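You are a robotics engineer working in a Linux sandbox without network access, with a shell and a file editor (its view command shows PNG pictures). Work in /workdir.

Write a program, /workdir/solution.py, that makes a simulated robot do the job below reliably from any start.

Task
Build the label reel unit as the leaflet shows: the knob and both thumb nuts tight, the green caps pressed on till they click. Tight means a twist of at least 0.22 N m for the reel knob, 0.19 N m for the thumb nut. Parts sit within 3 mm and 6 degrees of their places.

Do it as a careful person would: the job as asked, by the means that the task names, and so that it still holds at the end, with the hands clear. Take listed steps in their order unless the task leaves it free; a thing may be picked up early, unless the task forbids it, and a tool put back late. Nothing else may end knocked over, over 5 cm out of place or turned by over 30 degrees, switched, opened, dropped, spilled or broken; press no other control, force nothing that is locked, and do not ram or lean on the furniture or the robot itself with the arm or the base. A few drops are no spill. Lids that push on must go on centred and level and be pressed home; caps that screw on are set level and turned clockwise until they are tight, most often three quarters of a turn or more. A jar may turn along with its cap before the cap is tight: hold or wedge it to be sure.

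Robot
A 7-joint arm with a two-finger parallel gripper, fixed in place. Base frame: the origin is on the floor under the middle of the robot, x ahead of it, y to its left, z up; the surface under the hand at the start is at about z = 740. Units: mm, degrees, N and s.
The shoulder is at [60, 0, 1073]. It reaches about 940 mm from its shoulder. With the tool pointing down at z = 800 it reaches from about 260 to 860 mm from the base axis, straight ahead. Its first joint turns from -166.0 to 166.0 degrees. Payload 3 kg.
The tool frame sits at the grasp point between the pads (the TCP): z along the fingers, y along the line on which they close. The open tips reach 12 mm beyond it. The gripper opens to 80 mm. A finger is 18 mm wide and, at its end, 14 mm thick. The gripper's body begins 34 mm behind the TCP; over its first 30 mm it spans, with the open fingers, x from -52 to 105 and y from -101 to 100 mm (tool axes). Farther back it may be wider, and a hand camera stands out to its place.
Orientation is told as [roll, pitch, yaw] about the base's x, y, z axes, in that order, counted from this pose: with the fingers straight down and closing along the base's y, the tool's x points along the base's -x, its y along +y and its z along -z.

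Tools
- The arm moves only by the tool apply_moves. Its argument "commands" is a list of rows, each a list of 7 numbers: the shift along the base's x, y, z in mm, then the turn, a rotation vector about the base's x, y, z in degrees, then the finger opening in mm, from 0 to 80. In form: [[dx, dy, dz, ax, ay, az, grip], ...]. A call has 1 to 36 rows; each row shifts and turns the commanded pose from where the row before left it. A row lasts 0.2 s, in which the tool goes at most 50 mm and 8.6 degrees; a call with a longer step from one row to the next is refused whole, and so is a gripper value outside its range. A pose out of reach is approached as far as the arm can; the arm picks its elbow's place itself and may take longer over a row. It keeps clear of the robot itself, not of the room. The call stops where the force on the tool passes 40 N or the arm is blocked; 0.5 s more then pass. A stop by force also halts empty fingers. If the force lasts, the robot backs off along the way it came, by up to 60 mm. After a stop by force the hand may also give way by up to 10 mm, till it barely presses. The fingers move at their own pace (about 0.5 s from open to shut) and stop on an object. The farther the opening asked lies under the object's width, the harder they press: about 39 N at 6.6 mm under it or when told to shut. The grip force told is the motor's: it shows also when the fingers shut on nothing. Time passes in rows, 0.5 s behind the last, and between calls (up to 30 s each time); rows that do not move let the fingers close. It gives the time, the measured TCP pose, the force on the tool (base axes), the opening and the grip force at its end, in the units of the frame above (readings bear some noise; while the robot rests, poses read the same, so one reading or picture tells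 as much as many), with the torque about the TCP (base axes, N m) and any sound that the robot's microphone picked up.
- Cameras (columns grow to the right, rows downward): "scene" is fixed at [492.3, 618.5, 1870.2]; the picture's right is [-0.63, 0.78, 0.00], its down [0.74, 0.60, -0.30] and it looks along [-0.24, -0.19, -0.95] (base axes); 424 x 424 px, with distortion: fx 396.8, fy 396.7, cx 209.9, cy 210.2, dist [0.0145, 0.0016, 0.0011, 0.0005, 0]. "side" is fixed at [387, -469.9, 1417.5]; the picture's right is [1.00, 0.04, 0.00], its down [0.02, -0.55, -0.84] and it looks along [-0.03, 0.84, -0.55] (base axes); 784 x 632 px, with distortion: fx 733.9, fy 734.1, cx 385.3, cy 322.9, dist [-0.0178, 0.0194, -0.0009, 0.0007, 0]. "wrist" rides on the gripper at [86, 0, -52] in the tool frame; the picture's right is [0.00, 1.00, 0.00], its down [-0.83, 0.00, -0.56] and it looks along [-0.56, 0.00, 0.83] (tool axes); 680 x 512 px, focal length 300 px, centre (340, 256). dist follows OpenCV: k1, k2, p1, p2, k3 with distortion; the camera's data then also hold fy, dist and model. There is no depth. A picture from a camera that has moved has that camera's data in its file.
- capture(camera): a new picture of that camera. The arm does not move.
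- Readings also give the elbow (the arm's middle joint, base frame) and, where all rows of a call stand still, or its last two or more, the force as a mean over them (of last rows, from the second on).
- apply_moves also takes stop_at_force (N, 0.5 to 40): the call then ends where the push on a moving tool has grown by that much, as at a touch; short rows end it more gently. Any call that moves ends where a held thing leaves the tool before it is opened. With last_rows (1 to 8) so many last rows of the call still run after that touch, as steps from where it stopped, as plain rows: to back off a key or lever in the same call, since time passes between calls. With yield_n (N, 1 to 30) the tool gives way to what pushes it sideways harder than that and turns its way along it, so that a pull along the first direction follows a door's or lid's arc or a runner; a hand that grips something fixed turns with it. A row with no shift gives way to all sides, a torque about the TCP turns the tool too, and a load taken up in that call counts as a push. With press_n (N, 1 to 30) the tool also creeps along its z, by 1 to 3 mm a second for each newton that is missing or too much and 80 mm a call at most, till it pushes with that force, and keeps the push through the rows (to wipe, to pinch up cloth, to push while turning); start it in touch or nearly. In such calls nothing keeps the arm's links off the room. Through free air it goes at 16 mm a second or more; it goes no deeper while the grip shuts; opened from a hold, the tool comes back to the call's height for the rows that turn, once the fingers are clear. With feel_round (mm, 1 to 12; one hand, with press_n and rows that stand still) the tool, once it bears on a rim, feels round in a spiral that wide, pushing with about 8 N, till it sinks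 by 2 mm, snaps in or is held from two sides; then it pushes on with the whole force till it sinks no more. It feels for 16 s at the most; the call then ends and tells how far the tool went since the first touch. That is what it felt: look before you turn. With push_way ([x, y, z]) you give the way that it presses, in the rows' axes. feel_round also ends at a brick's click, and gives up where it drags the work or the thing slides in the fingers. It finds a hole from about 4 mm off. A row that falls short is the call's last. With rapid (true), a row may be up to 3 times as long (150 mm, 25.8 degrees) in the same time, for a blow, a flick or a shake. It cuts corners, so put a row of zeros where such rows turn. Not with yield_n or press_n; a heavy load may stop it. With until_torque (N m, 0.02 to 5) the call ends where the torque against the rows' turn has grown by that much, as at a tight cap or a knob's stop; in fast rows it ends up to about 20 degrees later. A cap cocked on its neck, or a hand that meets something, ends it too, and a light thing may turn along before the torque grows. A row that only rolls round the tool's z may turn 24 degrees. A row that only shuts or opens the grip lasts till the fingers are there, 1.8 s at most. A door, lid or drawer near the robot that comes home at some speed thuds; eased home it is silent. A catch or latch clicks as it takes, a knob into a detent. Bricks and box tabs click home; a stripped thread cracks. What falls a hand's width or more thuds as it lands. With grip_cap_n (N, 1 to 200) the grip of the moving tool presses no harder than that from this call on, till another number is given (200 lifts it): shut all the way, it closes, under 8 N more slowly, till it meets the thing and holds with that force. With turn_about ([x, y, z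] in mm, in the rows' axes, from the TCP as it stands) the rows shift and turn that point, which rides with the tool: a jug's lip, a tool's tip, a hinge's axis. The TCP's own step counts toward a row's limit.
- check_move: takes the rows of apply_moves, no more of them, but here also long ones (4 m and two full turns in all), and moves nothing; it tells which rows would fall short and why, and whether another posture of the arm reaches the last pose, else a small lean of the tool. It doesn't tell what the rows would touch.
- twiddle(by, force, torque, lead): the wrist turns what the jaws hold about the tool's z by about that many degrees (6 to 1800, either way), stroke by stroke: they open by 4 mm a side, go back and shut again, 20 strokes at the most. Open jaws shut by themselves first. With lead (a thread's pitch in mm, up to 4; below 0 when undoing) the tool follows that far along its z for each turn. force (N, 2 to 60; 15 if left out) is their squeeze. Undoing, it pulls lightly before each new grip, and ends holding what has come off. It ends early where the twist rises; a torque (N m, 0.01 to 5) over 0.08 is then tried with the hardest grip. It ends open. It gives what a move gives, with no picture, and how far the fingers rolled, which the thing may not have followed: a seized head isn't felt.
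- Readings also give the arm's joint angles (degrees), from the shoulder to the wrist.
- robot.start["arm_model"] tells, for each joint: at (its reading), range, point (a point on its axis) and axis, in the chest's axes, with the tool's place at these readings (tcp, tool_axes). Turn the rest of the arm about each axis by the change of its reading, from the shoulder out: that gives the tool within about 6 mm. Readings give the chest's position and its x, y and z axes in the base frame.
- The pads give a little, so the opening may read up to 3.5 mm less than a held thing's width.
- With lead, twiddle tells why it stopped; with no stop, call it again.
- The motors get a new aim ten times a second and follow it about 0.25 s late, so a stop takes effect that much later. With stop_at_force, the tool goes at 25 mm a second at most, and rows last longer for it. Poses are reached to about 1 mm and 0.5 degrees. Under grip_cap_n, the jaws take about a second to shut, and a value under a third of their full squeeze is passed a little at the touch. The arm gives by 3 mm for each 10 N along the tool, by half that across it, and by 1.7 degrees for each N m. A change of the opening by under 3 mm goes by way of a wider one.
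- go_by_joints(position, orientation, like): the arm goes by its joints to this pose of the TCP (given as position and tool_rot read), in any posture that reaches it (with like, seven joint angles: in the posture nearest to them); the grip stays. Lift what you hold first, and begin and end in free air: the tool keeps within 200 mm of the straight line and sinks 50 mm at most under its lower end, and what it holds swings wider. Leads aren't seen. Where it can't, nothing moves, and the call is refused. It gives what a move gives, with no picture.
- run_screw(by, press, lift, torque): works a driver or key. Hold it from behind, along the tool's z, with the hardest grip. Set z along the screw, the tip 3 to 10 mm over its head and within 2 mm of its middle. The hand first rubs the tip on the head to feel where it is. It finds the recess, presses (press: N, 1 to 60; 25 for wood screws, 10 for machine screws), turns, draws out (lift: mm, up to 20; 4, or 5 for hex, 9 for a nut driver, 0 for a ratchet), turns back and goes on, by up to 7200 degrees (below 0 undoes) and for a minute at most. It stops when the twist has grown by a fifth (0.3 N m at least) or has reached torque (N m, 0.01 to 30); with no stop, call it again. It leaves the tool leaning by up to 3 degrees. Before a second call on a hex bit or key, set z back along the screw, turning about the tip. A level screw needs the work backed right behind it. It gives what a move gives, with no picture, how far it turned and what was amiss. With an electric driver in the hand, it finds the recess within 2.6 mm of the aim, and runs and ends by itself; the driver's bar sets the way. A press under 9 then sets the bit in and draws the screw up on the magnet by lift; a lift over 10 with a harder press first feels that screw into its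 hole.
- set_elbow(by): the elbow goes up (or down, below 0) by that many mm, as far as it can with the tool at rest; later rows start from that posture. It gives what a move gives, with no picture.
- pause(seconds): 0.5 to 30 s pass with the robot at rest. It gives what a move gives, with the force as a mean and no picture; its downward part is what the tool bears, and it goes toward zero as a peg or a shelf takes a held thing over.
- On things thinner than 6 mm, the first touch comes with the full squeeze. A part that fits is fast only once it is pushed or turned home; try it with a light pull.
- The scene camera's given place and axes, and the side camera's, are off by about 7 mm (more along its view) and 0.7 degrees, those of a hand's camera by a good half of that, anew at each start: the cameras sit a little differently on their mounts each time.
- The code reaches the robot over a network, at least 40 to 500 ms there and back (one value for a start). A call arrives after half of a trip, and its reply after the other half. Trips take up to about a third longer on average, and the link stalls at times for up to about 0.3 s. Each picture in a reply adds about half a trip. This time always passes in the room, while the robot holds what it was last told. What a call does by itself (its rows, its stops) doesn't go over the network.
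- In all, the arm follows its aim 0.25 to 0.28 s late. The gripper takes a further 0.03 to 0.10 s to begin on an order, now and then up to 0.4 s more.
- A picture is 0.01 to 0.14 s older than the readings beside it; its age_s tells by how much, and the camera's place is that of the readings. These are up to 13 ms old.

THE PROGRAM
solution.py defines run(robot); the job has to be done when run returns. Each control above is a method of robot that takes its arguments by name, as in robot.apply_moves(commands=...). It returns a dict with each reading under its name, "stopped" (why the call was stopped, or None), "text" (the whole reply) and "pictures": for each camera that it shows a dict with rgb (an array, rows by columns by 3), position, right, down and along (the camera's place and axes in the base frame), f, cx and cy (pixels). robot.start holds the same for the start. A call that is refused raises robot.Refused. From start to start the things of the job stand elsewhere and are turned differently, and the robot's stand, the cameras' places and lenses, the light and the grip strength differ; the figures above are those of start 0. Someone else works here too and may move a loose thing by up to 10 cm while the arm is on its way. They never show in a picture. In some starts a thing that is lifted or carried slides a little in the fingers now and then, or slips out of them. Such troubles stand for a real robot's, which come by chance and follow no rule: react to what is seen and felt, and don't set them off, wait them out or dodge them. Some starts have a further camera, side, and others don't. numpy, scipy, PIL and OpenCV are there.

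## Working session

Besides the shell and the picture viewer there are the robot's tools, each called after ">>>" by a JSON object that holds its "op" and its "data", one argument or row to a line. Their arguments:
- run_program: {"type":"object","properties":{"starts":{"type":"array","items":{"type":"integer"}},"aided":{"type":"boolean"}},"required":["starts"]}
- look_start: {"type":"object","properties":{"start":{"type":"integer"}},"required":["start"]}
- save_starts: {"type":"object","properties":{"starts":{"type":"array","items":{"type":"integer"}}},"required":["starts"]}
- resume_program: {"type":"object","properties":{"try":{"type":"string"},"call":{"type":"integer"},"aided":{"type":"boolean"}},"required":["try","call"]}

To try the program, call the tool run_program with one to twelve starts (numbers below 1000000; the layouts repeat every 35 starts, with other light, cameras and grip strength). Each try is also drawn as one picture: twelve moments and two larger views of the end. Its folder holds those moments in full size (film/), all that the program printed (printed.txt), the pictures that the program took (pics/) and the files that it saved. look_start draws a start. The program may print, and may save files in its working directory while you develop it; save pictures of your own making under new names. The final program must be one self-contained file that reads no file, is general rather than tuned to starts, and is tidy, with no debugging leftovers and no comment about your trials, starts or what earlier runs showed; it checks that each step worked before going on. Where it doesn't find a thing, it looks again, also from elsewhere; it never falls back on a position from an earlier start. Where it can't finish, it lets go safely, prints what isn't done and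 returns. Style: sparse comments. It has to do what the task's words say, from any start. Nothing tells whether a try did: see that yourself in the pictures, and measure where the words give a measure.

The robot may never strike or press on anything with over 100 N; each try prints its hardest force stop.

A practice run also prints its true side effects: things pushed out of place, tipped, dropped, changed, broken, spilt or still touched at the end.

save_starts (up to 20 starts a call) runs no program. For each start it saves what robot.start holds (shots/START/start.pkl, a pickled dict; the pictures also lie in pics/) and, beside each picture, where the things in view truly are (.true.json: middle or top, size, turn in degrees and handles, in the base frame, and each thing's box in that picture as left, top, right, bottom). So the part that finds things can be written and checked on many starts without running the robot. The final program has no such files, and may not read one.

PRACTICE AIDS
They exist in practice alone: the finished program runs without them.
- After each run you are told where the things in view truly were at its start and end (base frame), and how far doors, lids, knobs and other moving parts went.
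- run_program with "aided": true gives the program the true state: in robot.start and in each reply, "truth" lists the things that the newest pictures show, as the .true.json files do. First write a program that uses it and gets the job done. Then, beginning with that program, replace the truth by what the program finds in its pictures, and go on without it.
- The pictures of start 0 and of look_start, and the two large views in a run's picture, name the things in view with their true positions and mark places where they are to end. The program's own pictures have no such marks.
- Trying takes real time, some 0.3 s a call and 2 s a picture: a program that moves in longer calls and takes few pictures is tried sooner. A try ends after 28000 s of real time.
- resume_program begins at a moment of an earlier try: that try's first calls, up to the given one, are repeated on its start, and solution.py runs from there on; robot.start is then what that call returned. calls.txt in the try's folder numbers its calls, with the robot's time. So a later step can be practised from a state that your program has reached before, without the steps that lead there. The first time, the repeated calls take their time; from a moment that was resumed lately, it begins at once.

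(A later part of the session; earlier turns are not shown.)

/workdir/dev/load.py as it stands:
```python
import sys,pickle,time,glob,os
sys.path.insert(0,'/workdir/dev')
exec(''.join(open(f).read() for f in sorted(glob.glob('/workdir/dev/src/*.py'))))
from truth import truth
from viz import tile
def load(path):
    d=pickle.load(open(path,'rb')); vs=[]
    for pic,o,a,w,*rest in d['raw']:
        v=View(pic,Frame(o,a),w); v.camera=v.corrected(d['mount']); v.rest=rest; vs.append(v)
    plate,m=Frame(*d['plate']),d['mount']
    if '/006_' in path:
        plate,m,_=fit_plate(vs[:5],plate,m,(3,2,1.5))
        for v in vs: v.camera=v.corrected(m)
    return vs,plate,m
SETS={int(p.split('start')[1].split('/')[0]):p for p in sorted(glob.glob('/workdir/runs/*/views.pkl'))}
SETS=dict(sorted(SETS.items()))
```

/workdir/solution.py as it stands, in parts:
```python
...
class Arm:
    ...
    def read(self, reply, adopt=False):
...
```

```bash
cd /workdir; cat dev/src/55_grasp.py dev/src/60_worker.py
```

```text
Grasp = collections.namedtuple("Grasp", "cost pose opening")
NO_GRASP = Grasp(np.inf, None, None)


def raised(pose, z):
    return np.array([*pose[:2], z, *pose[3:]])


def pose_for(held, point, yaw):
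    """The hand pose that stands the held part upright on point."""
    pitch = np.degrees(np.arctan2(held.axes[0, 2], -held.axes[2, 2]))
    return np.array([*(point - hand_axes(yaw, pitch) @ held.origin), yaw, pitch])


def is_level(held):
    """Whether the part stands straight between the pads, on the tool's axis."""
    return held.axes[2, 2] < -np.cos(np.radians(4)) and abs(held.origin[0]) < 2.5


def in_hand(part, hand):
    """The part's frame in the hand once the pads have squared it, with its symmetries taken out."""
    kind, held = part.kind, hand.locate(part.frame)
    axes = kind.squared(held.axes, np.array([0.0, 1.0, 0.0]))
    if abs(axes[1, 2]) < 0.5:
        spin = 90 - bearing(axes[1])
        axes = axes @ turn("z", -spin if kind.round else round(spin / 90) % 2 * 90 - spin)
    if kind.two_way and axes[2, 2] > 0:
        axes = axes @ turn("y", 180)
    return kind.about(held.outward(kind.middle) * [1, 0, 1], axes)


def seen_hold(kind, held, view):
    """The part's place in the hand as the view shows it; it stays as it was unless the view clearly says otherwise."""
    hand = view.hand
    freedom = np.zeros((3, 6))
    freedom[:2, :3] = hand.axes.T[[0, 2]] * 0.5
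    freedom[2, 3:] = hand.axes[:, 1]
    frame, share = fit_edges(kind, hand.carry(held), [view], freedom, (3, 2, 1.5))
    wide, wide_share = fit_edges(kind, hand.carry(held), [view], 4 * freedom, (14, 8, 4, 2, 1.5))
    log("  hold", hand.locate(frame).origin - held.origin, share, hand.locate(wide).origin - held.origin, wide_share)  #dev
    return hand.locate(wide) if wide_share > share + 0.2 else held


def landing(kind, held):
    """How to put the held part down as nearly upright as can be: (cost, the hand's pitch, the TCP's height)."""
    pitches = np.arange(-60.0, 65.0, 2.0)
    ups = np.stack([np.sin(np.radians(pitches)), 0 * pitches, -np.cos(np.radians(pitches))], axis=1)
    part, fingers, body = (-(points @ ups.T).min(0) for points in (held.outward(kind.corners), *hand_points(0)))
    heights = np.max([part, fingers + 1.5, body + 4.5], axis=0)
    ups = ups @ held.axes
    faces = kind.face(ups)
    tilts = np.degrees(np.arccos(np.clip((faces * ups).sum(1), -1, 1)))
    costs = 60 * (1 - faces[:, 2]) + np.minimum(tilts / 4 + tilts ** 2 / 30, 35) + 1.5 * (heights - part) + np.abs(pitches) / 20
    best = np.argmin(costs + 100 * (tilts > 27))
    return costs[best], pitches[best], heights[best]


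class Planner:
    """Works out how the hand can get at things."""

    def __init__(self, arm):
        self.arm = arm

    def room(self, relief, pose, opening):
        """The sideways margin that the hand keeps as it comes straight down to pose; 0 if it would touch."""
        fingers, body = map(hand_frame(pose).outward, hand_points(round(opening)))
        wrist = self.arm.shoulder + self.arm.wrist(pose)
        body = np.concatenate([body, wrist + 70 * circle(12) - 30 * UP, wrist + 35 * circle(6) - 70 * UP])
        best = 0
        for margin, wider in ((2, 3), (4, 7), (8, 11), (14, 17)):
            if relief.clearance(fingers, margin) < 1.5 or relief.clearance(body, wider) < 2 + margin / 3:
                break
            best = margin
        return best

    def poses(self, part):
        """Hand poses round the part, each with its cost."""
        kind, frame, solid = part.kind, part.frame, part.kind.solids[-1]
        if part.upright:
            points = [(frame.outward((kind.hold + extra) * UP), extra) for extra in (0.0, 2.0, 4.5)]
        else:
            inset = min(9.0, (solid.high - solid.low) / 2)
            levels = {solid.low + inset, solid.high - inset, (solid.low + solid.high) / 2}
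            points = [(frame.outward(level * UP) + rise * UP, rise / 3) for level in levels for rise in (3, 6, 9)]
        level_axis = frame.axes[:, 2 if kind.round else np.argmin(np.abs(frame.axes[2]))]
        for yaw in np.arange(0, 360, 7.5) + (0 if kind.round and part.upright else bearing(level_axis)):
            across = turn("z", yaw)[:, 1] @ frame.axes
            skew = angle_between(across, kind.face(across))
            if skew > 13 + angle_between(frame.axes[2], kind.face(frame.axes[2])) / 2 or kind.width(across) > 68:
                continue
            for pitch, (point, cost) in itertools.product(np.arange(-35, 51, 5.0), points):
                pose = np.array([*point, yaw, pitch])
                if abs((point - part.middle) @ frame.axes @ across) < 4 and self.arm.reaches(pose):
                    cost += sum(8 * (abs(wrap(yaw - failed[3])) < 20) for failed in part.failed_grasps)
                    yield pose, cost + skew / 1.5 + abs(pitch) / 6 + abs(self.arm.roll(pose)) / 60, skew

    def plan(self, part, suits, relief):
        """The best grasp; one that does not suit the part's seat costs more, as the part must be put down again."""
        kind, best = part.kind, NO_GRASP
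        for pose, cost, skew in sorted(self.poses(part), key=lambda entry: entry[1]):
            if cost >= best.cost:
                break
            hand = hand_frame(pose)
            held, width = in_hand(part, hand), kind.width(hand.axes[:, 1] @ part.frame.axes) + skew / 3
            if held.outward(kind.corners)[:, 2].min() < -31:
                continue
            cost += 0 if suits(held) else 12 + landing(kind, held)[0]
            cost += 3 * relief.hides(part.middle[None], hand.outward(LENS) + 40 * UP)[0]
            for gap, total in ((8, cost), (4, cost + 4)):
                opening = min(width + 2 * gap, 80)
                if total < best.cost:
                    total += {0: np.inf, 2: 13, 4: 5, 8: 1.5, 14: 0}[self.room(relief, pose, opening)]
                    best = min(best, Grasp(total, pose, opening), key=lambda grasp: grasp.cost)
        return best

    def parking(self, bench, part, held, suits, away_from=None):
        """Where to put the held part down so that it can be taken better: the hand's pose, and the part's frame."""
        arm, kind, relief = self.arm, part.kind, bench.relief(part)
        _, pitch, height = landing(kind, held)
        spots = bench.plate.outward(ground_grid((-330, -180), (420, 150), 25.0, -PLATE_HEIGHT).reshape(-1, 3))
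        spots = spots[relief.under(spots, int(max(kind.radius, kind.height / 2)) + 24) < bench.z + 1]
        spots = [spot for spot in spots if 400 < arm.radius(spot) < 740
                 and (away_from is None or np.linalg.norm(spot - away_from) > 170)]
        crowding = [6 * (relief.under(spot, 70) > bench.z + 10) + np.linalg.norm(spot - arm.hand.origin) / 50 for spot in spots]
        options, roll = [], arm.roll(arm.pose)
        for index in np.argsort(crowding):
            for change in (0, 45, -45, 90, -90, 135, -135, 180):
                yaw = arm.azimuth(spots[index]) + roll + change
                axes = hand_axes(yaw, pitch)
                pose = np.array([*(spots[index] - axes @ held.outward(kind.middle))[:2], bench.z + height, yaw, pitch])
                margin = arm.reaches(pose) and self.room(relief, raised(pose, pose[2] + 4), arm.width + 14)
                if margin >= 4:
                    frame = kind.resting(spots[index], kind.squared(axes @ held.axes, UP))
                    grasp = self.plan(Part(kind, frame), suits, relief)
                    options.append((grasp.cost + crowding[index] + 3 * (margin < 8), pose, frame))
                    if grasp.cost < 4 or kind.round and frame.axes[2, 2] > 0.9:
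                        break
            if len(options) >= 12 or options and min(option[0] for option in options) < crowding[index] + 4:
                break
        if not options:
            raise Trouble(f"there is no free spot for the {kind.name}")
        return min(options, key=lambda option: option[0])[1:]

    def shove(self, bench, part, suits):
        """How to push the part to where it can be gripped: (starting pose, way, length), or None."""
        kind, frame, relief, crowded = part.kind, part.frame, bench.relief(part), bench.relief()
        skin, floor = frame.outward(kind.skin), bench.floor(part.middle[None])[0]
        pushes = collections.defaultdict(list)
        for angle in frame.yaw + np.arange(0, 360, 45 if kind.round else 90):
            way = turn("z", angle)[:, 0]
            back = ((part.middle - skin) @ way).max() + (22 if part.middle[2] < floor + 13 else 32)
            for aside, pitch, turned in itertools.product((0, 3, -3, 6, -6), sorted(np.arange(-30, 31, 2.5), key=abs), (90, -90, 0, 180)):
                place = part.middle - back * way + aside * np.cross(UP, way)
                pose = np.array([*place[:2], floor + 18 + abs(pitch) / 10, angle + turned, pitch])
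                if self.arm.reaches(pose) and self.room(crowded, pose, 0):
                    pushes[angle].append(pose)
        for length, angle in itertools.product(range(15, 330, 15), pushes):
            step = length * turn("z", angle)[:, 0]
            if (relief.under(skin + step, 2) > floor + 1).any() or not bench.covers(part.middle + step + 40 * unit(step)):
                pushes[angle] = []
            pushes[angle] = [pose for pose in pushes[angle]
                             if self.arm.reaches(pose + [*step, 0, 0]) and self.room(relief, pose + [*step, 0, 0], 0)]
            if pushes[angle] and self.plan(Part(kind, Frame(frame.origin + step, frame.axes)), suits, relief).pose is not None:
                return pushes[angle][0], unit(step), length + 20
        return None
class Worker:
    """Finds, takes and carries parts without touching anything else."""
    SURVEY = ((-270, 130), (-270, -110), (50, -170), (330, -110), (330, 140), (30, 150))
    SQUEEZE = 30.0

    def __init__(self, robot):
        self.robot, self.arm = robot, Arm(robot)
        self.planner = Planner(self.arm)
        self.bench = self.part = self.held = None

    def move(self, frames):
        stop = self.arm.follow(frames)
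        if stop:
            raise Trouble(f"the arm was stopped on its way ({stop})")

    def outline(self):
        """Points of the hand and of what it holds, in the tool frame."""
        points = hand_points(round(self.arm.width if self.part else max(self.arm.width, self.arm.grip)))
        return np.concatenate([*points, self.held.outward(self.part.kind.skin)] if self.part else points)

    def travel(self, goal):
        for _ in range(3):
            self.move(self.route(goal))
            if self.arm.is_at(hand_frame(goal)):
                return
            log("  NOT THERE", self.arm.hand.origin - goal[:3], self.arm.reply["joint angles"])  #dev
            self.arm.aim = self.arm.hand
        raise Trouble("the arm does not reach its goal")

    def route(self, goal):
        """Frames that lead straight up as far as needed, over, and straight down to goal."""
        arm, start = self.arm, self.arm.pose
        path = arm.arc(start, goal)
        if self.bench is not None:
            relief, outline = self.bench.relief(self.part), self.outline()
            relief.raise_to(self.bench.z + 60)
            for height in np.arange(min(start[2], goal[2]), 1200, 12):
                first, last = raised(start, max(start[2], height)), raised(goal, max(goal[2], height))
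                path = [first] + arm.arc(first, last)
                if all(relief.clearance(hand_frame(pose).outward(outline), 30) > 20 for pose in path):
                    break
        frames = [hand_frame(pose) for pose in path]
        frames = arm.line(arm.aim, frames[0], 30) + frames + arm.line(frames[-1], hand_frame(goal), 25)
        return frames + frames[-1:]

    def look_at(self, target, distance=280, roll=0, pitch=25):
        pose = self.arm.viewpoint(target, distance, roll, pitch)
        if self.bench is not None:
            relief, outline = self.bench.relief(self.part), self.outline()
            while relief.clearance(hand_frame(pose).outward(outline), 30) < 20:
                distance += 20
                pose = self.arm.viewpoint(target, distance, roll, pitch)
        self.travel(pose)
        return self.arm.look()

    def find_plate(self):
        """Finds the plate, and sets the wrist camera right by views of it from all sides."""
        arm = self.arm
        views = [View(picture, arm.hand if name == "wrist" else None)
                 for name, picture in self.robot.start["pictures"].items()]
        guesses = sorted((match_plate(view, (200, 0), 750, 6.0, 6) for view in views), key=lambda guess: -guess[0])
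        places = [plate.origin for score, plate in guesses if score > 0.4]
        places += [np.array([*(arm.shoulder + 600 * turn("z", azimuth)[:, 0])[:2], BENCH_Z]) for azimuth in (60, 25, -10, 95)]
        for place in places:
            score, plate = match_plate(self.look_at(place, 420, 0, 30), place, 250, 4.0, 3)
            if score < 0.5:
                continue
            views = [self.look_at(plate.origin, 380, 0, 30)]
            _, plate = match_plate(views[0], plate.origin, 30, 2.5, 2)
            plate, _, share = fit_plate(views, plate, arm.mount, (5, 3))
            log("plate", score, share)  #dev
            if share < 0.3:
                continue
            for sight in ((270, -70, 12), (250, 0, 0), (260, 80, 30), (260, 170, 8)):
                views.append(self.look_at(plate.origin + 15 * UP, *sight))
            plate, mount, share = fit_plate(views, plate, arm.mount, (8, 5, 3, 2, 1.5))
            self.travel(arm.viewpoint(plate.origin, 380, 90, 20))
            log("plate", plate.origin, plate.yaw, "mount", mount, share)  #dev
            if share > 0.55:
                arm.mount = mount
                return plate, views
        raise Trouble("the base plate was not found")

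    def scan(self, plate, again=0):
        """Views of the whole bench; each further scan looks from other places."""
        shift = 50 * min(again, 1) * turn("z", 100 * again)[:, 0]
        return [self.look_at(plate.outward(np.add([x, y, -PLATE_HEIGHT], shift)), 400 if y > 145 else 350, 0, 25)
                for x, y in self.SURVEY]

    def survey(self):
        plate, views = self.find_plate()
        views += self.scan(plate)
        bench = self.bench = Bench(plate, views)
        for again in range(3):
            if again:
                views = self.classified(self.scan(plate, again)) + views[:5]
            for kind in KINDS:
                for _ in range(kind.count - sum(part.kind is kind for part in bench.parts)):
                    frame = bench.find(kind, views)
                    if frame is not None:
                        bench.parts.append(Part(kind, frame))
            if len(bench.parts) == sum(kind.count for kind in KINDS):
                break
        bench.add_clutter()

    def classified(self, views):
        for view in views:
            view.classify(self.bench.colour)
        return views

    def examine(self, part):
        """Looks at the part from three sides to see how it lies; gives the views."""
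        sights = ((220, -75, -5), (220, 110, 0), (230, 0, 20))
        views = self.classified([self.look_at(part.middle, *sight) for sight in sights])
        sure, frame = self.bench.identify(part, views)
        log("  examined", sure, frame.outward(part.kind.middle), "axis", frame.axes[:, 2] * 10, told(self.arm, part.kind, frame))  #dev
        part.doubtful = part.missing = sure < 0.55
        if not part.missing:
            part.frame = frame
        return views

    def recover(self, part):
        """Looks for a missing part: round its last place first, then all over the bench."""
        views, place, bench = [], part.middle, self.bench
        for again in range(4):
            if again < 2:
                sights = (((380, 0, 25), (300, 70, 10)), ((300, -70, 10), (300, 150, 15)))[again]
                views += self.classified([self.look_at(place, *sight) for sight in sights])
            else:
                views += self.classified(self.scan(bench.plate, again))
            frame = bench.find(part.kind, views, (place, 2000), part, 0.4)
            if frame is not None:
                part.frame = frame
                views += self.examine(part)
                if not part.missing:
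                    return
        raise Trouble(f"the {part.kind.name} is nowhere to be seen")

    def sight(self, part):
        """A fresh view of the part and of its neighbours."""
        for _ in range(4):
            if part.missing:
                self.recover(part)
            view, = self.examine(part)[-1:] if part.doubtful else self.classified([self.look_at(part.middle)])
            self.bench.follow(view)
            if not part.missing and not part.doubtful:
                return view
        raise Trouble(f"the {part.kind.name} could not be made out")

    def close_look(self, part, pose, view, relief):
        """Measures the part's place from above the grasp; tells whether it is still there."""
        arm, bench, kind = self.arm, self.bench, part.kind
        outline = part.frame.outward(kind.corners)
        for lift in (40, 70, 110):
            if relief.hides(outline + UP, hand_frame(pose).outward(LENS) + lift * UP).mean() < 0.4:
                break
        self.travel(raised(pose, pose[2] + lift))
        close, = self.classified([arm.look()])
        before = part.frame
        bench.follow(close)
        if part.missing or np.linalg.norm(part.frame.origin - before.origin) > 8:
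            return False
        _, seen = colour_match(kind, part.frame, [close], np.zeros((1, 3)), 2.0, relief)
        sure, frame = bench.settle(kind, part.frame, [close] if seen[0] > 0.6 else [view], relief)
        log("  near", sure, seen[0], frame.origin - before.origin, frame.origin[2] - bench.z)  #dev
        part.frame, part.missing = frame, sure < 0.45
        return not part.missing

    def take(self, part, grasp, view):
        """Grips the part and lifts it; tells whether that worked."""
        arm, kind, planned, pose = self.arm, part.kind, part.frame, grasp.pose
        log("  plan", grasp.cost, self.bench.plate.inward(pose[:3]), "pitch", pose[4], "roll", arm.roll(pose), grasp.opening)  #dev
        arm.grip = grasp.opening
        if not self.close_look(part, pose, view, self.bench.relief(part)):
            return False
        relief, spin = self.bench.relief(part), bearing(part.frame.axes @ planned.axes[0])
        place = part.middle + turn("z", spin) @ (pose[:3] - planned.outward(kind.middle))
        pose = np.array([*place, pose[3] + spin, pose[4]])
        part.failed_grasps.append(pose)
        if not self.planner.room(relief, raised(pose, pose[2] + 1), grasp.opening):
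            return False
        above, close = (hand_frame(raised(pose, pose[2] + lift)) for lift in (32, 5))
        self.move(arm.line(arm.aim, above, 10))
        stop = arm.follow(arm.line(above, close, 4) + arm.line(close, hand_frame(pose), 1.5), stop_at_force=7)
        if arm.hand.origin[2] < pose[2] + (2.5 if stop else 5):
            if stop:
                arm.shift(1.5 * UP)
            arm.set_grip(0, grip_cap_n=self.SQUEEZE)
            arm.rest()
            width = kind.width(arm.hand.axes[:, 1] @ part.frame.axes)
            log("  grip", arm.width, "of", width, arm.reply["finger_force"], "at", arm.hand.origin - pose[:3], "j", np.round(arm.reply["joint angles"]).astype(int).tolist().__repr__())  #dev
            if -4.5 < arm.width - width < 1.5:
                self.part, self.held, arm.held_width = part, in_hand(part, arm.hand), arm.width
                part.failed_grasps = []
                self.lift(relief)
                return True
            arm.set_grip(grasp.opening)
        state(self, "  MISSED")  #dev
        arm.shift(40 * UP)
        part.doubtful = True
        return False

    def lift(self, relief):
        """Lifts the part, sliding it out first if its rim lies under the plate."""
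        arm, skin = self.arm, self.arm.hand.carry(self.held).outward(self.part.kind.skin) + 2 * UP
        plate = self.bench.plate

        def covered(points):
            return (np.abs(plate.inward(points)[:, :2]) < np.add(PLATE_HALF, 4)).all(1).any()

        if self.part.kind is FLANGE and covered(skin) and skin[:, 2].min() < plate.origin[2] - 8:
            outline = arm.hand.outward(self.outline()) + 2 * UP
            ways = [(length, way) for length in range(6, 60, 4) for way in circle(24) if not covered(skin + length * way)]
            fouls = [sum((points[:, 2] < relief.under(points, 2)).sum()
                         for points in (outline + share * length * way for share in (0.5, 1.0))) + length / 10
                     for length, way in ways]
            length, way = ways[int(np.argmin(fouls))]
            log("  slide out", length, way, min(fouls))  #dev
            self.move(arm.line(arm.aim, Frame(arm.aim.origin + 2 * UP, arm.aim.axes), 2))
            arm.shift(length * way, 4, stop_at_force=8)
        self.move(arm.line(arm.aim, Frame(arm.aim.origin + 25 * UP, arm.aim.axes), 8))

    def check_hold(self):
        """Measures how the part sits in the fingers now."""
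        arm, kind = self.arm, self.part.kind
        view, = self.classified([arm.look()])
        keep_hold(kind, self.held)  #dev
        self.held = seen_hold(kind, self.held, view)

    def let_go(self, gap=6.0):
        arm = self.arm
        self.part.frame = arm.hand.carry(self.held)
        self.part = self.held = arm.held_width = None
        arm.set_grip(arm.width + 2 * gap + 2)
        arm.shift(30 * UP, 10)

    def lose(self):
        """Notes that the held part has fallen from the hand."""
        part, arm = self.part, self.arm
        log("  SLIPPED", self.bench.plate.inward(arm.hand.origin), "from", self.bench.plate.inward(part.middle))  #dev
        place = (arm.hand.origin + part.middle) / 2
        part.frame, part.missing = level_frame(*place[:2], self.bench.z, 0), True
        self.part = self.held = arm.held_width = None
        arm.grip = min(arm.width + 30, 80)
        arm.shift(30 * UP)
        arm.rest(2.0)

    def bottom(self):
        return self.arm.hand.outward(self.held.origin)

    def centre(self, point):
        """Brings the middle of the part's underside to point."""
        for tolerance in (0.5, 0.8, 1.2):
            self.arm.ease_to(Frame(self.arm.aim.origin + point - self.bottom(), self.arm.aim.axes))
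            log("  centred", point - self.bottom())  #dev
            if np.linalg.norm((point - self.bottom())[:2]) < tolerance:
                break

    def lower(self, z, stride=2.0, force=7.0):
        """Lowers the part till its underside is at z or it meets something."""
        return self.arm.shift((z - self.bottom()[2]) * UP, stride, stop_at_force=force)

    def set_down(self, suits, away_from=None):
        """Puts the held part on a free spot, turning it toward upright as far as the hand can."""
        arm, part = self.arm, self.part
        pose, frame = self.planner.parking(self.bench, part, self.held, suits, away_from)
        log("  set down", self.bench.plate.inward(pose[:3]), "pitch", pose[4], "roll", arm.roll(pose), "lean", angle_between(hand_frame(pose).axes @ self.held.axes[:, 2], UP))  #dev
        self.travel(raised(pose, pose[2] + 25))
        self.check_hold()
        if not arm.shift((pose[2] + 6 - arm.hand.origin[2]) * UP, 3, stop_at_force=7):
            arm.shift((pose[2] - 2 - arm.hand.origin[2]) * UP, 1.2, stop_at_force=5)
        part.doubtful = not part.upright or angle_between(arm.hand.axes @ self.held.axes[:, 2], UP) > 5
        log("  landed", arm.hand.origin - pose[:3], bool(arm.reply["stopped"]), np.round(arm.reply["joint angles"]).astype(int).tolist().__repr__())  #dev
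        self.let_go()
        part.frame = frame

    def push(self, part, pose, way, length):
        arm, length = self.arm, min(length, 120)
        log("  push", self.bench.plate.inward(pose[:3]), way, length, pose[4])  #dev
        arm.grip = 0.0
        self.travel(raised(pose, pose[2] + 30))
        if not arm.shift((pose[2] - arm.hand.origin[2]) * UP, 3, stop_at_force=7):
            arm.shift(length * way, 4, stop_at_force=10)
            gone = (arm.hand.origin - pose[:3]) @ way
            part.frame = Frame(part.frame.origin + max(gone - 6, 0) * way, part.frame.axes)
            arm.shift(-4 * way)
        arm.shift(40 * UP)
        part.doubtful = True

    def make_room(self, part, suits):
        """Moves a neighbour that is in the hand's way, or else pushes the part out."""
        bench, planner = self.bench, self.planner
        for other in sorted(bench.parts, key=lambda other: np.linalg.norm(other.middle - part.middle))[1:5]:
            if not other.fitted and planner.plan(part, suits, bench.relief(part, other)).pose is not None:
                view = self.sight(other)
                grasp = planner.plan(other, is_level, bench.relief(other))
                if grasp.pose is not None:
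                    log("  neighbour", other.kind.name)  #dev
                    if self.take(other, grasp, view):
                        self.set_down(is_level, part.middle)
                    return
        shove = planner.shove(bench, part, suits)
        if shove is None:
            raise Trouble(f"the hand cannot get at the {part.kind.name}")
        self.push(part, *shove)

    def fetch(self, part, suits):
        """Takes the part in a way that suits, if need be after standing it up or putting it somewhere else."""
        for _ in range(10):
            view = self.sight(part)
            grasp = self.planner.plan(part, suits, self.bench.relief(part))
            if grasp.pose is None:
                self.make_room(part, suits)
            elif self.take(part, grasp, view):
                if suits(self.held):
                    return
                self.set_down(suits)
        raise Trouble(f"the {part.kind.name} could not be taken")

    def back_off(self):
        """Lifts the hand clear and puts down what it holds."""
        arm = self.arm
        try:
            arm.aim = Frame(arm.hand.origin, hand_axes(*arm.pose[3:]))
            if self.part is None:
                arm.set_grip(max(arm.grip, arm.width + 10))
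            arm.shift(50 * UP, 10)
            if self.part is not None:
                self.set_down(is_level)
        except Slipped:
            self.lose()
```

```bash
cd /workdir; cat dev/src/70_build.py; cat dev/devlog.py dev/build.py dev/ed.py dev/lg.sh; cat dev/t_plan.py dev/t_shove.py dev/synth.py dev/truth.py
```

```text
class Seat:
    """A part's place on the plate. The part meets its shaft at height entry and may be let go at height release."""

    def __init__(self, kind, place, height, entry, release=None, yaw=0.0):
        self.kind, self.place, self.height, self.entry, self.yaw = kind, place, height, entry, yaw
        self.release = height if release is None else release


STEPS = (
    Seat(COLLAR, SPINDLE, 0.0, SPINDLE_TOP, 78.0),
    Seat(FLANGE, SPINDLE, 14.0, SPINDLE_TOP, 74.0),
    Seat(ROLL, SPINDLE, 18.0, SPINDLE_TOP, 30.0),
    Seat(FLANGE, SPINDLE, 78.0, SPINDLE_TOP),
    Seat(KNOB, SPINDLE, 107.5, SPINDLE_TOP),
    Seat(PRESSURE, PRESSURE_SHAFT, 2.5, SHAFT_TOP, 6.0),
    Seat(DRIVE, DRIVE_SHAFT, 2.5, SHAFT_TOP, 6.0),
    Seat(SENSOR, np.mean(PINS, axis=0), 0.0, PIN_TOP, yaw=90.0),
    *(Seat(GUIDE, place, 2.5, SHAFT_TOP, 6.0) for place in GUIDE_SHAFTS),
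    *(Seat(CAP, place, 67.5, SHAFT_TOP) for place in GUIDE_SHAFTS),
    Seat(BAR, np.mean(POSTS, axis=0), POST_TOP, STUD_TOP),
    *(Seat(NUT, place, 88.0, STUD_TOP) for place in POSTS),
)
# The threaded parts: their pitch, their height when home, and the twists in N m that they need and are given.
Thread = collections.namedtuple("Thread", "lead home needed given")
THREADS = {KNOB: Thread(1.25, 99.5, 0.22, 0.32), NUT: Thread(1.0, 82.0, 0.19, 0.28)}


class Builder(Worker):
    """Puts the parts in their places."""

    def point(self, seat, height):
        return self.bench.plate.outward([*seat.place, height])

    def frame(self, seat, height):
        return self.bench.plate.carry(level_frame(*seat.place, height, seat.yaw))

    def height(self):
        return self.bottom()[2] - self.bench.plate.origin[2]

    def approach(self, seat, held, relief):
        """The best yaw for putting the held part in its place, and how low the hand can take it; None if there is none."""
        kind, plate, room, options = seat.kind, self.bench.plate, self.planner.room, []
        opening = kind.width([0, 1, 0]) + 10
        for change in np.arange(-180, 180, 15) if kind.round else (0, 180):
            yaw = plate.yaw + seat.yaw + change
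            pose = pose_for(held, self.point(seat, seat.release), yaw)
            if self.arm.reaches(pose) and self.arm.reaches(raised(pose, pose[2] + seat.entry - seat.release + 10)):
                margin = room(relief, pose, opening)
                if margin >= 4:
                    options.append((abs(wrap(yaw - plate.yaw - 90)) / 30 - min(margin, 8), yaw))
        if not options:
            return None
        yaw, lowest = min(options)[1], seat.release
        while lowest > seat.height and room(relief, pose_for(held, self.point(seat, lowest - 2), yaw), opening) >= 4:
            lowest -= 2
        return yaw, max(lowest, seat.height)

    def suits(self, seat, part):
        """Makes the test of whether a hold will do for this seat."""
        relief, verdicts = self.bench.relief(part), {}

        def test(held):
            pitch = pose_for(held, np.zeros(3), 0.0)[4]
            if held.axes[1, 1] < 0.9 or abs(pitch) > 36 or seat.kind in (KNOB, NUT, CAP) and not is_level(held):
                return False
            key = (round(pitch / 2), *np.round(held.origin / 2))
            if key not in verdicts:
                verdicts[key] = self.approach(seat, held, relief) is not None
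            return verdicts[key]

        return test

    def insert(self, seat):
        """Lowers the held part on to its shaft, feeling for the way where it catches."""
        arm, base, held = self.arm, self.bench.plate.origin[2], None
        for _ in range(2):
            if self.held is not held:
                held = self.held
                way = self.approach(seat, held, self.bench.relief(self.part))
                if way is None or not self.suits(seat, self.part)(held):
                    raise Trouble(f"the {seat.kind.name} has shifted in the fingers")
                self.travel(pose_for(held, self.point(seat, seat.entry + 18), way[0]))
                self.check_hold()
        self.centre(self.point(seat, seat.entry + 6))
        lowest = way[1]
        lands = lowest <= seat.height
        for attempt in range(5):
            stop = self.lower(base + lowest - 3 * lands, 2.0 if self.height() > seat.entry - 25 else 3.0, 8.0)
            log("  down", self.bench.plate.inward(self.bottom()), "want", lowest, bool(stop))  #dev
            if not stop or self.height() < lowest + 2.5:
                return
            if attempt == 0 or not lands and attempt < 3:
                arm.press(7, 6, yield_n=1.5)
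            else:
                arm.press(8, feel_round=4)
            log("  pressed", self.bench.plate.inward(self.bottom()))  #dev
            if self.height() < lowest + 2.5:
                return
        arm.shift((seat.entry + 15 - self.height()) * UP, 3)
        raise Trouble(f"the {seat.kind.name} does not go on")

    def height_seen(self, seat, looks):
        """The height at which pictures show the part on its shaft; None if they do not."""
        kind, views = seat.kind, []
        heights = np.arange(seat.height - 9 * (kind in THREADS) - 3, seat.entry, 1.0)
        for sight in looks:
            views += self.classified([self.look_at(self.point(seat, seat.height + kind.height / 2), *sight)
                                      if sight else self.arm.look()])
            scores, _ = colour_match(kind, self.frame(seat, 0), views, heights[:, None] * UP, 1.5)
            fits = [fit_edges(kind, self.frame(seat, start), views, np.diag([0.1, 0.1, 2.0, 0, 0, 0])[:3], (3, 2, 1.5))
                    for start in (heights[scores.argmax()], seat.height)]
            frame, share = max(fits, key=lambda fit: fit[1])
            height = self.bench.plate.inward(frame.origin)[2]
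            log("  seat", seat.height, "seen", height, "share", share, "colour", np.interp(height, heights, scores))  #dev
            if share > 0.45 and np.interp(height, heights, scores) > 0.15 + 0.3 * (kind.colour not in ("grey", "cream")):
                return height
        return None

    def reach_round(self, seat, part, height, turned=0.0):
        """Brings the open fingers round the part that sits on its shaft at this height."""
        arm, kind = self.arm, seat.kind
        held = Frame(kind.hold * UP, FINGERS_DOWN)
        way = self.approach(seat, held, self.bench.relief(part))
        if way is None:
            raise Trouble(f"the hand cannot get at the {kind.name}")
        pose = pose_for(held, self.point(seat, max(height, way[1] * (kind not in (KNOB, NUT, CAP)))), way[0] + turned)
        part.frame, arm.grip = self.frame(seat, height), min(kind.width([0, 1, 0]) + 14, 80)
        self.travel(raised(pose, pose[2] + 25))
        arm.shift(-25 * UP, 4, stop_at_force=7)
        for _ in range(2):
            if np.linalg.norm(pose[:3] - arm.hand.origin) > 0.9:
                arm.ease_to(Frame(arm.aim.origin + np.clip(pose[:3] - arm.hand.origin, -3, 3), arm.aim.axes))
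        return held

    def press_home(self, seat):
        """Presses the held part down; a cap, till it clicks."""
        arm = self.arm
        if seat.kind is not CAP:
            arm.press(8, feel_round=3)
        for force in (10, 14, 18, 22) if seat.kind is CAP else ():
            if "snap" not in arm.sounds:
                arm.press(force)
        log("  home", "snap" in arm.sounds, self.height())  #dev

    def wring(self, twist):
        """Turns the gripped part on, a little at a time, till it resists with this twist; gives the most that it bore."""
        arm, felt = self.arm, []
        arm.set_grip(0, grip_cap_n=200)
        arm.rest()
        zero = arm.reply["moment"][2]
        for _ in range(40):
            arm.follow([Frame(arm.aim.origin, turn("z", -2.0) @ arm.aim.axes)])
            felt.append(arm.reply["moment"][2])
            if felt[-1] > twist:
                break
        arm.rest()  #dev
        log("  wring", zero, " ".join(f"{100 * t:.0f}" for t in felt), "| rest", arm.reply["moment"][2], arm.reply["finger_force"], arm.width, arm.force)  #dev
        arm.set_grip(arm.width + 14)
        return max(felt)

    def tighten(self, seat, part, height):
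        """Screws the part down from where it sits on its thread, and proves its twist."""
        arm, thread = self.arm, THREADS[seat.kind]
        for attempt in range(6):
            self.reach_round(seat, part, height)
            arm.set_grip(arm.grip, grip_cap_n=200)
            turns = 360 * (height - thread.home) / thread.lead + 180
            while turns > 90:
                reply = arm.read(self.robot.twiddle(by=float(min(turns, 1440)), force=15, torque=0.12, lead=thread.lead), adopt=True)
                state(self, "  twiddle")  #dev
                turns = 0 if reply["stopped"] else turns - max(reply["fingers rolled"], 360)
            arm.grip = arm.width
            arm.shift(30 * UP, 10)
            height = self.height_seen(seat, (None, (220, 0, 0), (220, 90, 0)))
            if height is None:
                raise Trouble(f"the {seat.kind.name} is not on its thread")
            if height < thread.home + 1.5:
                self.reach_round(seat, part, thread.home, 15 * attempt)
                twist = self.wring(thread.given)
                arm.shift(30 * UP, 10)
                if twist > thread.needed + 0.03:
                    return thread.home
        raise Trouble(f"the {seat.kind.name} does not get tight")

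    def finish(self, seat, part, height):
        """Takes the part home from this height on its shaft; gives the height at which it ends."""
        if seat.kind in THREADS:
            return self.tighten(seat, part, height)
        for _ in range(3):
            if height is not None and height < seat.height + 3 and (seat.kind is not CAP or "snap" in self.arm.sounds):
                return seat.height
            if height is None:
                break
            held = self.reach_round(seat, part, height)
            self.arm.set_grip(0, grip_cap_n=200)
            self.part, self.held = part, held
            self.press_home(seat)
            self.let_go(4)
            height = self.height_seen(seat, (None, (220, 0, 0)))
        raise Trouble(f"the {seat.kind.name} does not go home")

    def choose(self, seat):
        """The loose part for this seat that is easiest to take."""
        parts = [part for part in self.bench.parts if part.kind is seat.kind and not part.fitted]
        if not parts:
            raise Trouble(f"no {seat.kind.name} was found")
        return min(parts, key=lambda part: len(parts) > 1
                   and self.planner.plan(part, self.suits(seat, part), self.bench.relief(part)).cost)

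    def place(self, seat, part):
        """One go at putting the part on its shaft; tells whether it was let go there."""
        try:
            self.fetch(part, self.suits(seat, part))
            self.arm.sounds = ""
            self.insert(seat)
            if seat.kind is CAP:
                self.press_home(seat)
            self.let_go(4)
            return True
        except Slipped:
            over_seat = np.linalg.norm((self.bottom() - self.point(seat, 0))[:2]) < 20
            self.lose()
            return over_seat

    def fit(self, seat):
        log("==", seat.kind.name)  #dev
        part, troubles = self.choose(seat), 0
        for _ in range(12):
            try:
                if self.place(seat, part):
                    height = self.height_seen(seat, (None, (220, 0, 0), (220, 90, 0)))
                    part.missing = height is None
                    if height is not None:
                        break
            except Trouble as trouble:
                log("  TROUBLE", trouble)  #dev
                troubles += 1
                if troubles > 2:
                    raise
                self.back_off()
                part.doubtful = True
        else:
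            raise Trouble(f"the {seat.kind.name} does not stay on")
        part.frame, part.fitted = self.frame(seat, self.finish(seat, part, height)), True
        snapshot(self)  #dev


def run(robot):
    robot = Counted(robot)  #dev
    builder, done = Builder(robot), 0
    try:
        builder.survey()
        snapshot(builder)  #dev
        for seat in STEPS:
            builder.fit(seat)
            done += 1
        builder.arm.shift(60 * UP)
        log("ALL DONE")  #dev
    except (Trouble, robot.Refused) as trouble:
        log(traceback.format_exc())  #dev
        print(f"Stopped: {trouble}. Not done: " + ", ".join(seat.kind.name for seat in STEPS[done:]))
        builder.back_off()
import pickle,time,traceback
_LOG=[None]; _ARM=[None]; _CALLS=[0]
def _f(x):
    if isinstance(x,(np.ndarray,list,tuple)) and len(x) and not isinstance(x[0],str): return '['+' '.join(f'{v:.1f}' for v in np.ravel(x))+']'
    if isinstance(x,(float,np.floating)): return f'{x:.2f}'
    return str(x)
def log(*a):
    if _LOG[0] is None: _LOG[0]=open('log.txt','w')
    print(f'{_CALLS[0]}|{_ARM[0].reply["t"]:.0f}' if _ARM[0] else '',*map(_f,a),file=_LOG[0],flush=True)
def state(job,tag):
    r=job.arm.reply
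    known=('stopped','text','t','position','tool_rot','force','moment','width','finger_force','joint angles','elbow','chest position','chest axes','pictures','mean force','truth',"joints allow a turn about the tool's z of",'stops so far')
    log(tag,'tcp',job.bench.plate.inward(job.arm.hand.origin),'F',job.arm.force,'Mz',r['moment'][2],'w',r['width'],r['finger_force'],(r['stopped'] or '')[:70],*[f'{k}:{r[k]}'[:200] for k in r if k not in known and not k.startswith('stopped in')])
class Counted:
    def __init__(s,robot): s._r=robot; s.start=robot.start; s.Refused=robot.Refused
    def __getattr__(s,n):
        f=getattr(s._r,n)
        def g(**k):
            _CALLS[0]+=1; return f(**k)
        return g
_VIEWS=[]
def keep(view):
    _VIEWS.append((_CALLS[0],view.hand.origin,view.hand.axes,view.opening))
    pickle.dump(_VIEWS,open('hands.pkl','wb'))
def snapshot(job):
    b=job.bench
    pickle.dump(dict(plate=(b.plate.origin,b.plate.axes),mount=job.arm.mount,colour=b.colour,heights=b.fixed.heights.astype(np.float16),top=b.top,bare=b.bare.astype(np.float16),
      parts=[(p.kind.name,p.frame.origin,p.frame.axes,p.fitted) for p in b.parts]),open(f'state{_CALLS[0]}.pkl','wb'))
_HOLDS=[]
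def keep_hold(kind,held):
    _HOLDS.append((_CALLS[0],kind.name,held.origin.copy(),held.axes.copy())); pickle.dump(_HOLDS,open('holds.pkl','wb'))
def told(arm,kind,frame):
    ts=[t for t in (getattr(arm,'truth',None) or []) if t['name'].endswith(kind.name)]
    if not ts: return ''
    t=min(ts,key=lambda t:np.linalg.norm(frame.outward(kind.middle)-t['centre']))
    return f"TRUE err {_f(frame.outward(kind.middle)-t['centre'])} tilt {t.get('tilt')} vs {angle_between(frame.axes[:,2],UP):.0f}"
import sys,glob
final='final' in sys.argv
src=[open(f).read().rstrip('\n')+'\n' for f in sorted(glob.glob('/workdir/dev/src/*.py'))]
if final: src=[''.join(l for l in s.splitlines(True) if not l.rstrip().endswith('#dev')) for s in src]; extra=[]
else: extra=[open('/workdir/dev/'+f).read() for f in ['devlog.py']+sys.argv[1:]]
open('/workdir/solution.py','w').write('\n\n'.join(src+extra))
def sub(p,old,new,cnt=1):
    s=open(p).read(); assert old in s,(p,old); open(p,'w').write(s.replace(old,new,cnt))
def between(p,a,b,new):
    s=open(p).read(); i=s.index(a); j=s.index(b,i) if b else len(s); open(p,'w').write(s[:i]+new+s[j:])
H,V,L,A,P,B,G,W,U=['/workdir/dev/src/'+n+'.py' for n in '00_head 10_view 20_plate 30_arm 40_parts 50_bench 55_grasp 60_worker 70_build'.split()]
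#!/bin/bash
# lg.sh RUN [from-pattern]
for d in /workdir/runs/$1*; do echo "#### $d"; sed -n "/${2:-==}/,\$p" $d/log.txt | grep -v '^ *[~^]*$' | cut -c1-${W:-200}; done
exec(open('/workdir/dev/dbg.py').read())
import pickle
def mk(name,call):
    r=Run(name); b=r.at(call)
    class R: start=pickle.load(open(f"/workdir/shots/{int(name.split('start')[1])%35}/start.pkl",'rb'))
    w=Builder(R); w.bench=b; _ARM[0]=None; return w,b
if __name__=='__main__':
  for c in (37,352):
   w,b=mk('015_start4',c); seat=STEPS[12]; part=w.choose(seat); t=time.time()
   print(w.planner.plan(part,w.suits(seat,part),b.relief(part)),time.time()-t)
   print(b.plate.inward(part.middle)); s=w.planner.shove(b,part,w.suits(seat,part)); print(s and (b.plate.inward(s[0][:3]),s[0][3]-b.plate.yaw,s[0][4],s[1]@b.plate.axes,s[2]),time.time()-t)
  w,b=mk('015_start1',37)
  for seat in STEPS:
    part=w.choose(seat); t=time.time(); kind=seat.kind; su=w.suits(seat,part); g=w.planner.plan(part,su,b.relief(part)); out=f'{kind.name:16} {g.cost:.1f} {time.time()-t:.1f}s'
    for lean,h in ((90,'x'),(90,'y'),(180,'x'),(38,'x')):
        if h=='y' and kind is not SENSOR or lean==38 and kind not in (KNOB,NUT) or lean==180 and kind.two_way or kind is FLANGE: continue
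        p=Part(kind,kind.resting(b.plate.outward([-20,-170,-20]),turn('z',30)@turn(h,lean))); t=time.time(); rel=b.relief(*b.parts)
        g=w.planner.plan(p,su,rel)
        if g.pose is None: out+=f' | {lean} none'; continue
        held=in_hand(p,hand_frame(g.pose)); c,pi,hh=landing(kind,held); ax=hand_axes(0,pi)
        out+=f' | {lean}{h} c{g.cost:.0f} p{g.pose[4]:.0f}>{pi:.0f} lean{angle_between(ax@held.axes[:,2],UP):.0f} drop{hh+(held.outward(kind.corners)@ax[2]).min():.1f} {time.time()-t:.1f}s'
    print(out); part.fitted=True; part.frame=w.frame(seat,seat.height)
exec(open('/workdir/dev/t_plan.py').read().split("if __name__")[0])
r=Run('015_start4'); vs=[r.view(h[0]) for h in r.hands if h[0]<=37][1:]
w,b0=mk('015_start4',37); b=w.bench=Bench(b0.plate,vs); b.parts=b0.parts; print(b.plate.inward(b.leaflet.origin),b.leaflet.yaw-b.plate.yaw)
seat=STEPS[12]; part=w.choose(seat); print(part.frame.yaw-b.plate.yaw)
for late in (0,1):
  if late: b.parts=mk('015_start4',352)[1].parts; part=w.choose(seat)
  t=time.time(); s=w.planner.shove(b,part,lambda h:True); print(s and (b.plate.inward(s[0][:3]),s[0][3]-b.plate.yaw,s[0][4],s[1]@b.plate.axes,s[2]),time.time()-t)
  crowded=b.relief(); rel=b.relief(part)
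  for x in (-67,0,30,100,150):
    print(x,[(dy,p) for dy in (0,3,6) for p in np.arange(0,20,2.5).tolist() if w.planner.room(rel,np.array([*b.plate.outward([x,115+dy,-1]),b.plate.yaw-90,p]),0) and w.arm.reaches(np.array([*b.plate.outward([x,115+dy,-1]),b.plate.yaw-90,p]))],w.arm.roll(np.array([*b.plate.outward([x,115,-1]),b.plate.yaw-90,0])))
# synthetic benches for all 35 layouts from start pictures + truth
exec(open('/workdir/dev/dbg.py').read())
KN={k.name:k for k in KINDS}; out={}
for i in range(35):
    s=pickle.load(open(f'/workdir/shots/{i}/start.pkl','rb')); vs=[]
    for n,p in s['pictures'].items():
        v=View(p,Frame(s['position'],turn('xyz',s['tool_rot'])@FINGERS_DOWN) if n=='wrist' else None)
        T=[t for t in json.load(open(f'/workdir/shots/{i}/pics/000_{n}.true.json'))['things'] if 'box' in t and max(t['size'])<70 and min(t['box'])>2 and t['box'][2]<v.rgb.shape[1]-3 and t['box'][3]<v.rgb.shape[0]-3]
        if len(T)>=4:
            X=np.array([t['centre'] for t in T]); u=np.array([(np.add(t['box'][:2],t['box'][2:]))/2-.5 for t in T])
            f=least_squares(lambda m:np.r_[(v.project(X,v.corrected(m))-u).ravel(),m*[.1,.1,.1,1,1,1]],np.zeros(6),loss='soft_l1'); v.camera=v.corrected(f.x)
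        vs.append(v)
    c=np.mean([t['centre'] for t in truth(i)],0); best=[]
    for v in vs:
        sc,pl=match_plate(v,c,260,4.0,4)
        if pl is not None: sc,pl=match_plate(v,pl.origin,30,2.5,1.5); best.append((sc*(abs(wrap(pl.yaw+90-bearing(pl.origin)))<40),pl))
    sc,pl=max(best,key=lambda g:g[0]); pl.origin[2]=760
    b=Bench(pl,vs); lf=b.leaflet
    out[i]=dict(plate=(pl.origin,pl.axes),leaflet=lf and (lf.origin,lf.axes))
    bar=[t for t in truth(i) if 'bar' in t['name']][0]
    print(i,round(sc,2),pl.origin[:2].round(),round(pl.yaw),'leaf',lf and (pl.inward(lf.origin)[:2],round(lf.yaw-pl.yaw)),'bar',pl.inward(bar['centre'])[:2].round(),round(wrap(bar['yaw']-pl.yaw,180)),len(truth(i)))
pickle.dump(out,open('/workdir/dev/synth.pkl','wb'))
import json, numpy as np
def truth(i):
    out=[]
    for c in ['scene','wrist','side']:
        try: t=json.load(open(f'/workdir/shots/{i}/pics/000_{c}.true.json'))['things']
        except FileNotFoundError: continue
        for x in t:
            if not any(o['name']==x['name'] and o.get('centre')==x.get('centre') for o in out): out.append(x)
    return out
```

```bash
cd /workdir; python3 dev/build.py && python3 -c "import ast;ast.parse(open('solution.py').read())" && (python3 -m pyflakes solution.py 2>&1 | head -20); cat dev/dbg.py; cat dev/x3.py | head -40
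```

```text
python3.13: No module named pyflakes
exec(open('/workdir/dev/load.py').read()); exec(open('/workdir/dev/devlog.py').read())
import json
np.set_printoptions(suppress=True,linewidth=200,precision=2)
def log(*a): print(*map(_f,a))
_s=open('/workdir/dev/x3.py').read(); exec(_s[:_s.index('def put(')])
class Run:
    def __init__(s,name,state=None):
        s.dir=glob.glob(f'/workdir/runs/{name}*')[0]; s.hands=pickle.load(open(s.dir+'/hands.pkl','rb'))
        s.pics=sorted(glob.glob(s.dir+'/pics/*_wrist.png'),key=lambda f:int(os.path.basename(f).split('_')[0]))[1:]
        s.states={int(os.path.basename(f)[5:-4]):f for f in glob.glob(s.dir+'/state*.pkl')}
        s.arm=type('A',(),{})(); s.bench=None
        if s.states: restore(s,s.states[min(s.states)])
    def at(s,call): restore(s,s.states[max(k for k in s.states if k<=call)]); return s.bench
    def view(s,call):
        k=max(i for i,h in enumerate(s.hands) if h[0]<=call); f=s.pics[k]; _,o,a,w=s.hands[k]
        j=json.load(open(f[:-4]+'.json')); j=j.get('camera',j)
        pic=dict(j,rgb=cv2.imread(f)[...,::-1]); v=View(pic,Frame(o,a),w)
        if s.bench is not None: v.camera=v.corrected(s.arm.mount); v.classify(s.bench.colour)
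        return v
def draw(v,items=(),gamma=.8,scale=1):
    im=cv2.resize((255*(v.rgb[...,::-1]/255.)**gamma).astype(np.uint8),None,fx=scale,fy=scale,interpolation=cv2.INTER_CUBIC)
    for kind,f in items:
        p,_,_=kind.edges(f.inward(v.camera.origin),2.5,False)
        for q in (v.project(f.outward(p))+.5)*scale-.5: cv2.circle(im,tuple((q*16).astype(int)),10,(255,0,255),-1,cv2.LINE_AA,4)
    return im
def show(ims,n=3): cv2.imwrite('/workdir/dev/t.png',tile(list(ims),n))
def restore(w,path):
    d=pickle.load(open(path,'rb')); b=w.bench=Bench.__new__(Bench)
    b.plate=Frame(*d['plate']); b.z=b.plate.origin[2]-20; b.colour=d['colour']; b.top=d['top']; b.bare=d['bare']; w.arm.mount=d['mount']
    b.fixed=Relief(b.plate,d['heights'].astype(np.float32)); KN={k.name:k for k in KINDS}; b.parts=[]
    for n,o,a,f in d['parts']:
        p=Part(KN[n],Frame(o,a)); p.fitted=f; b.parts.append(p)
def put(w,n,off=(0,0),let=True):
    seat=STEPS[n]; kind=seat.kind; b=w.bench; arm=w.arm; log('==',kind.name)
    part=next(p for p in b.parts if p.kind is kind and not p.fitted)
    for k in range(4):
        try:
            w.fetch(part,w.suits(seat)); P=w.point(seat,seat.entry+8)+[*off,0]
            yaw,low=w.approach(seat,w.held,b.relief(part)); log('  approach',yaw-b.plate.yaw,low)
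            w.travel(pose_for(w.held,P,yaw)); w.check_hold(); w.centre(P); break
        except Slipped: state(w,'  slip'); w.lose(part)
    w.lower(b.plate.origin[2]+low-(2 if low==seat.height else 0)); state(w,'  down'); log('  bottom',b.plate.inward(w.bottom()))
    if let: done(w,part,seat)
    return part
def done(w,part,seat):
    if w.part: w.let_go(4)
    part.frame=w.bench.plate.carry(level_frame(*seat.place,seat.height,seat.yaw)); part.fitted=True; w.arm.look(); snapshot(w)
def run(robot):
    w=Builder(Counted(robot))
    try:
        w.survey(); snapshot(w)
        for n in range(4): put(w,n)
        p=put(w,4,let=False); snapshot(w)
        for k in range(3):
            w.arm.read(w.robot.twiddle(by=720,force=15,torque=0.3,lead=1.25),adopt=True); state(w,'  twiddle')
        w.part=None; w.arm.grip=60; w.arm.shift(30*UP,10); done(w,p,STEPS[4])
        for n in range(5,10): put(w,n)
        p=put(w,10,let=False); snapshot(w)
    except Exception: log(traceback.format_exc())
```

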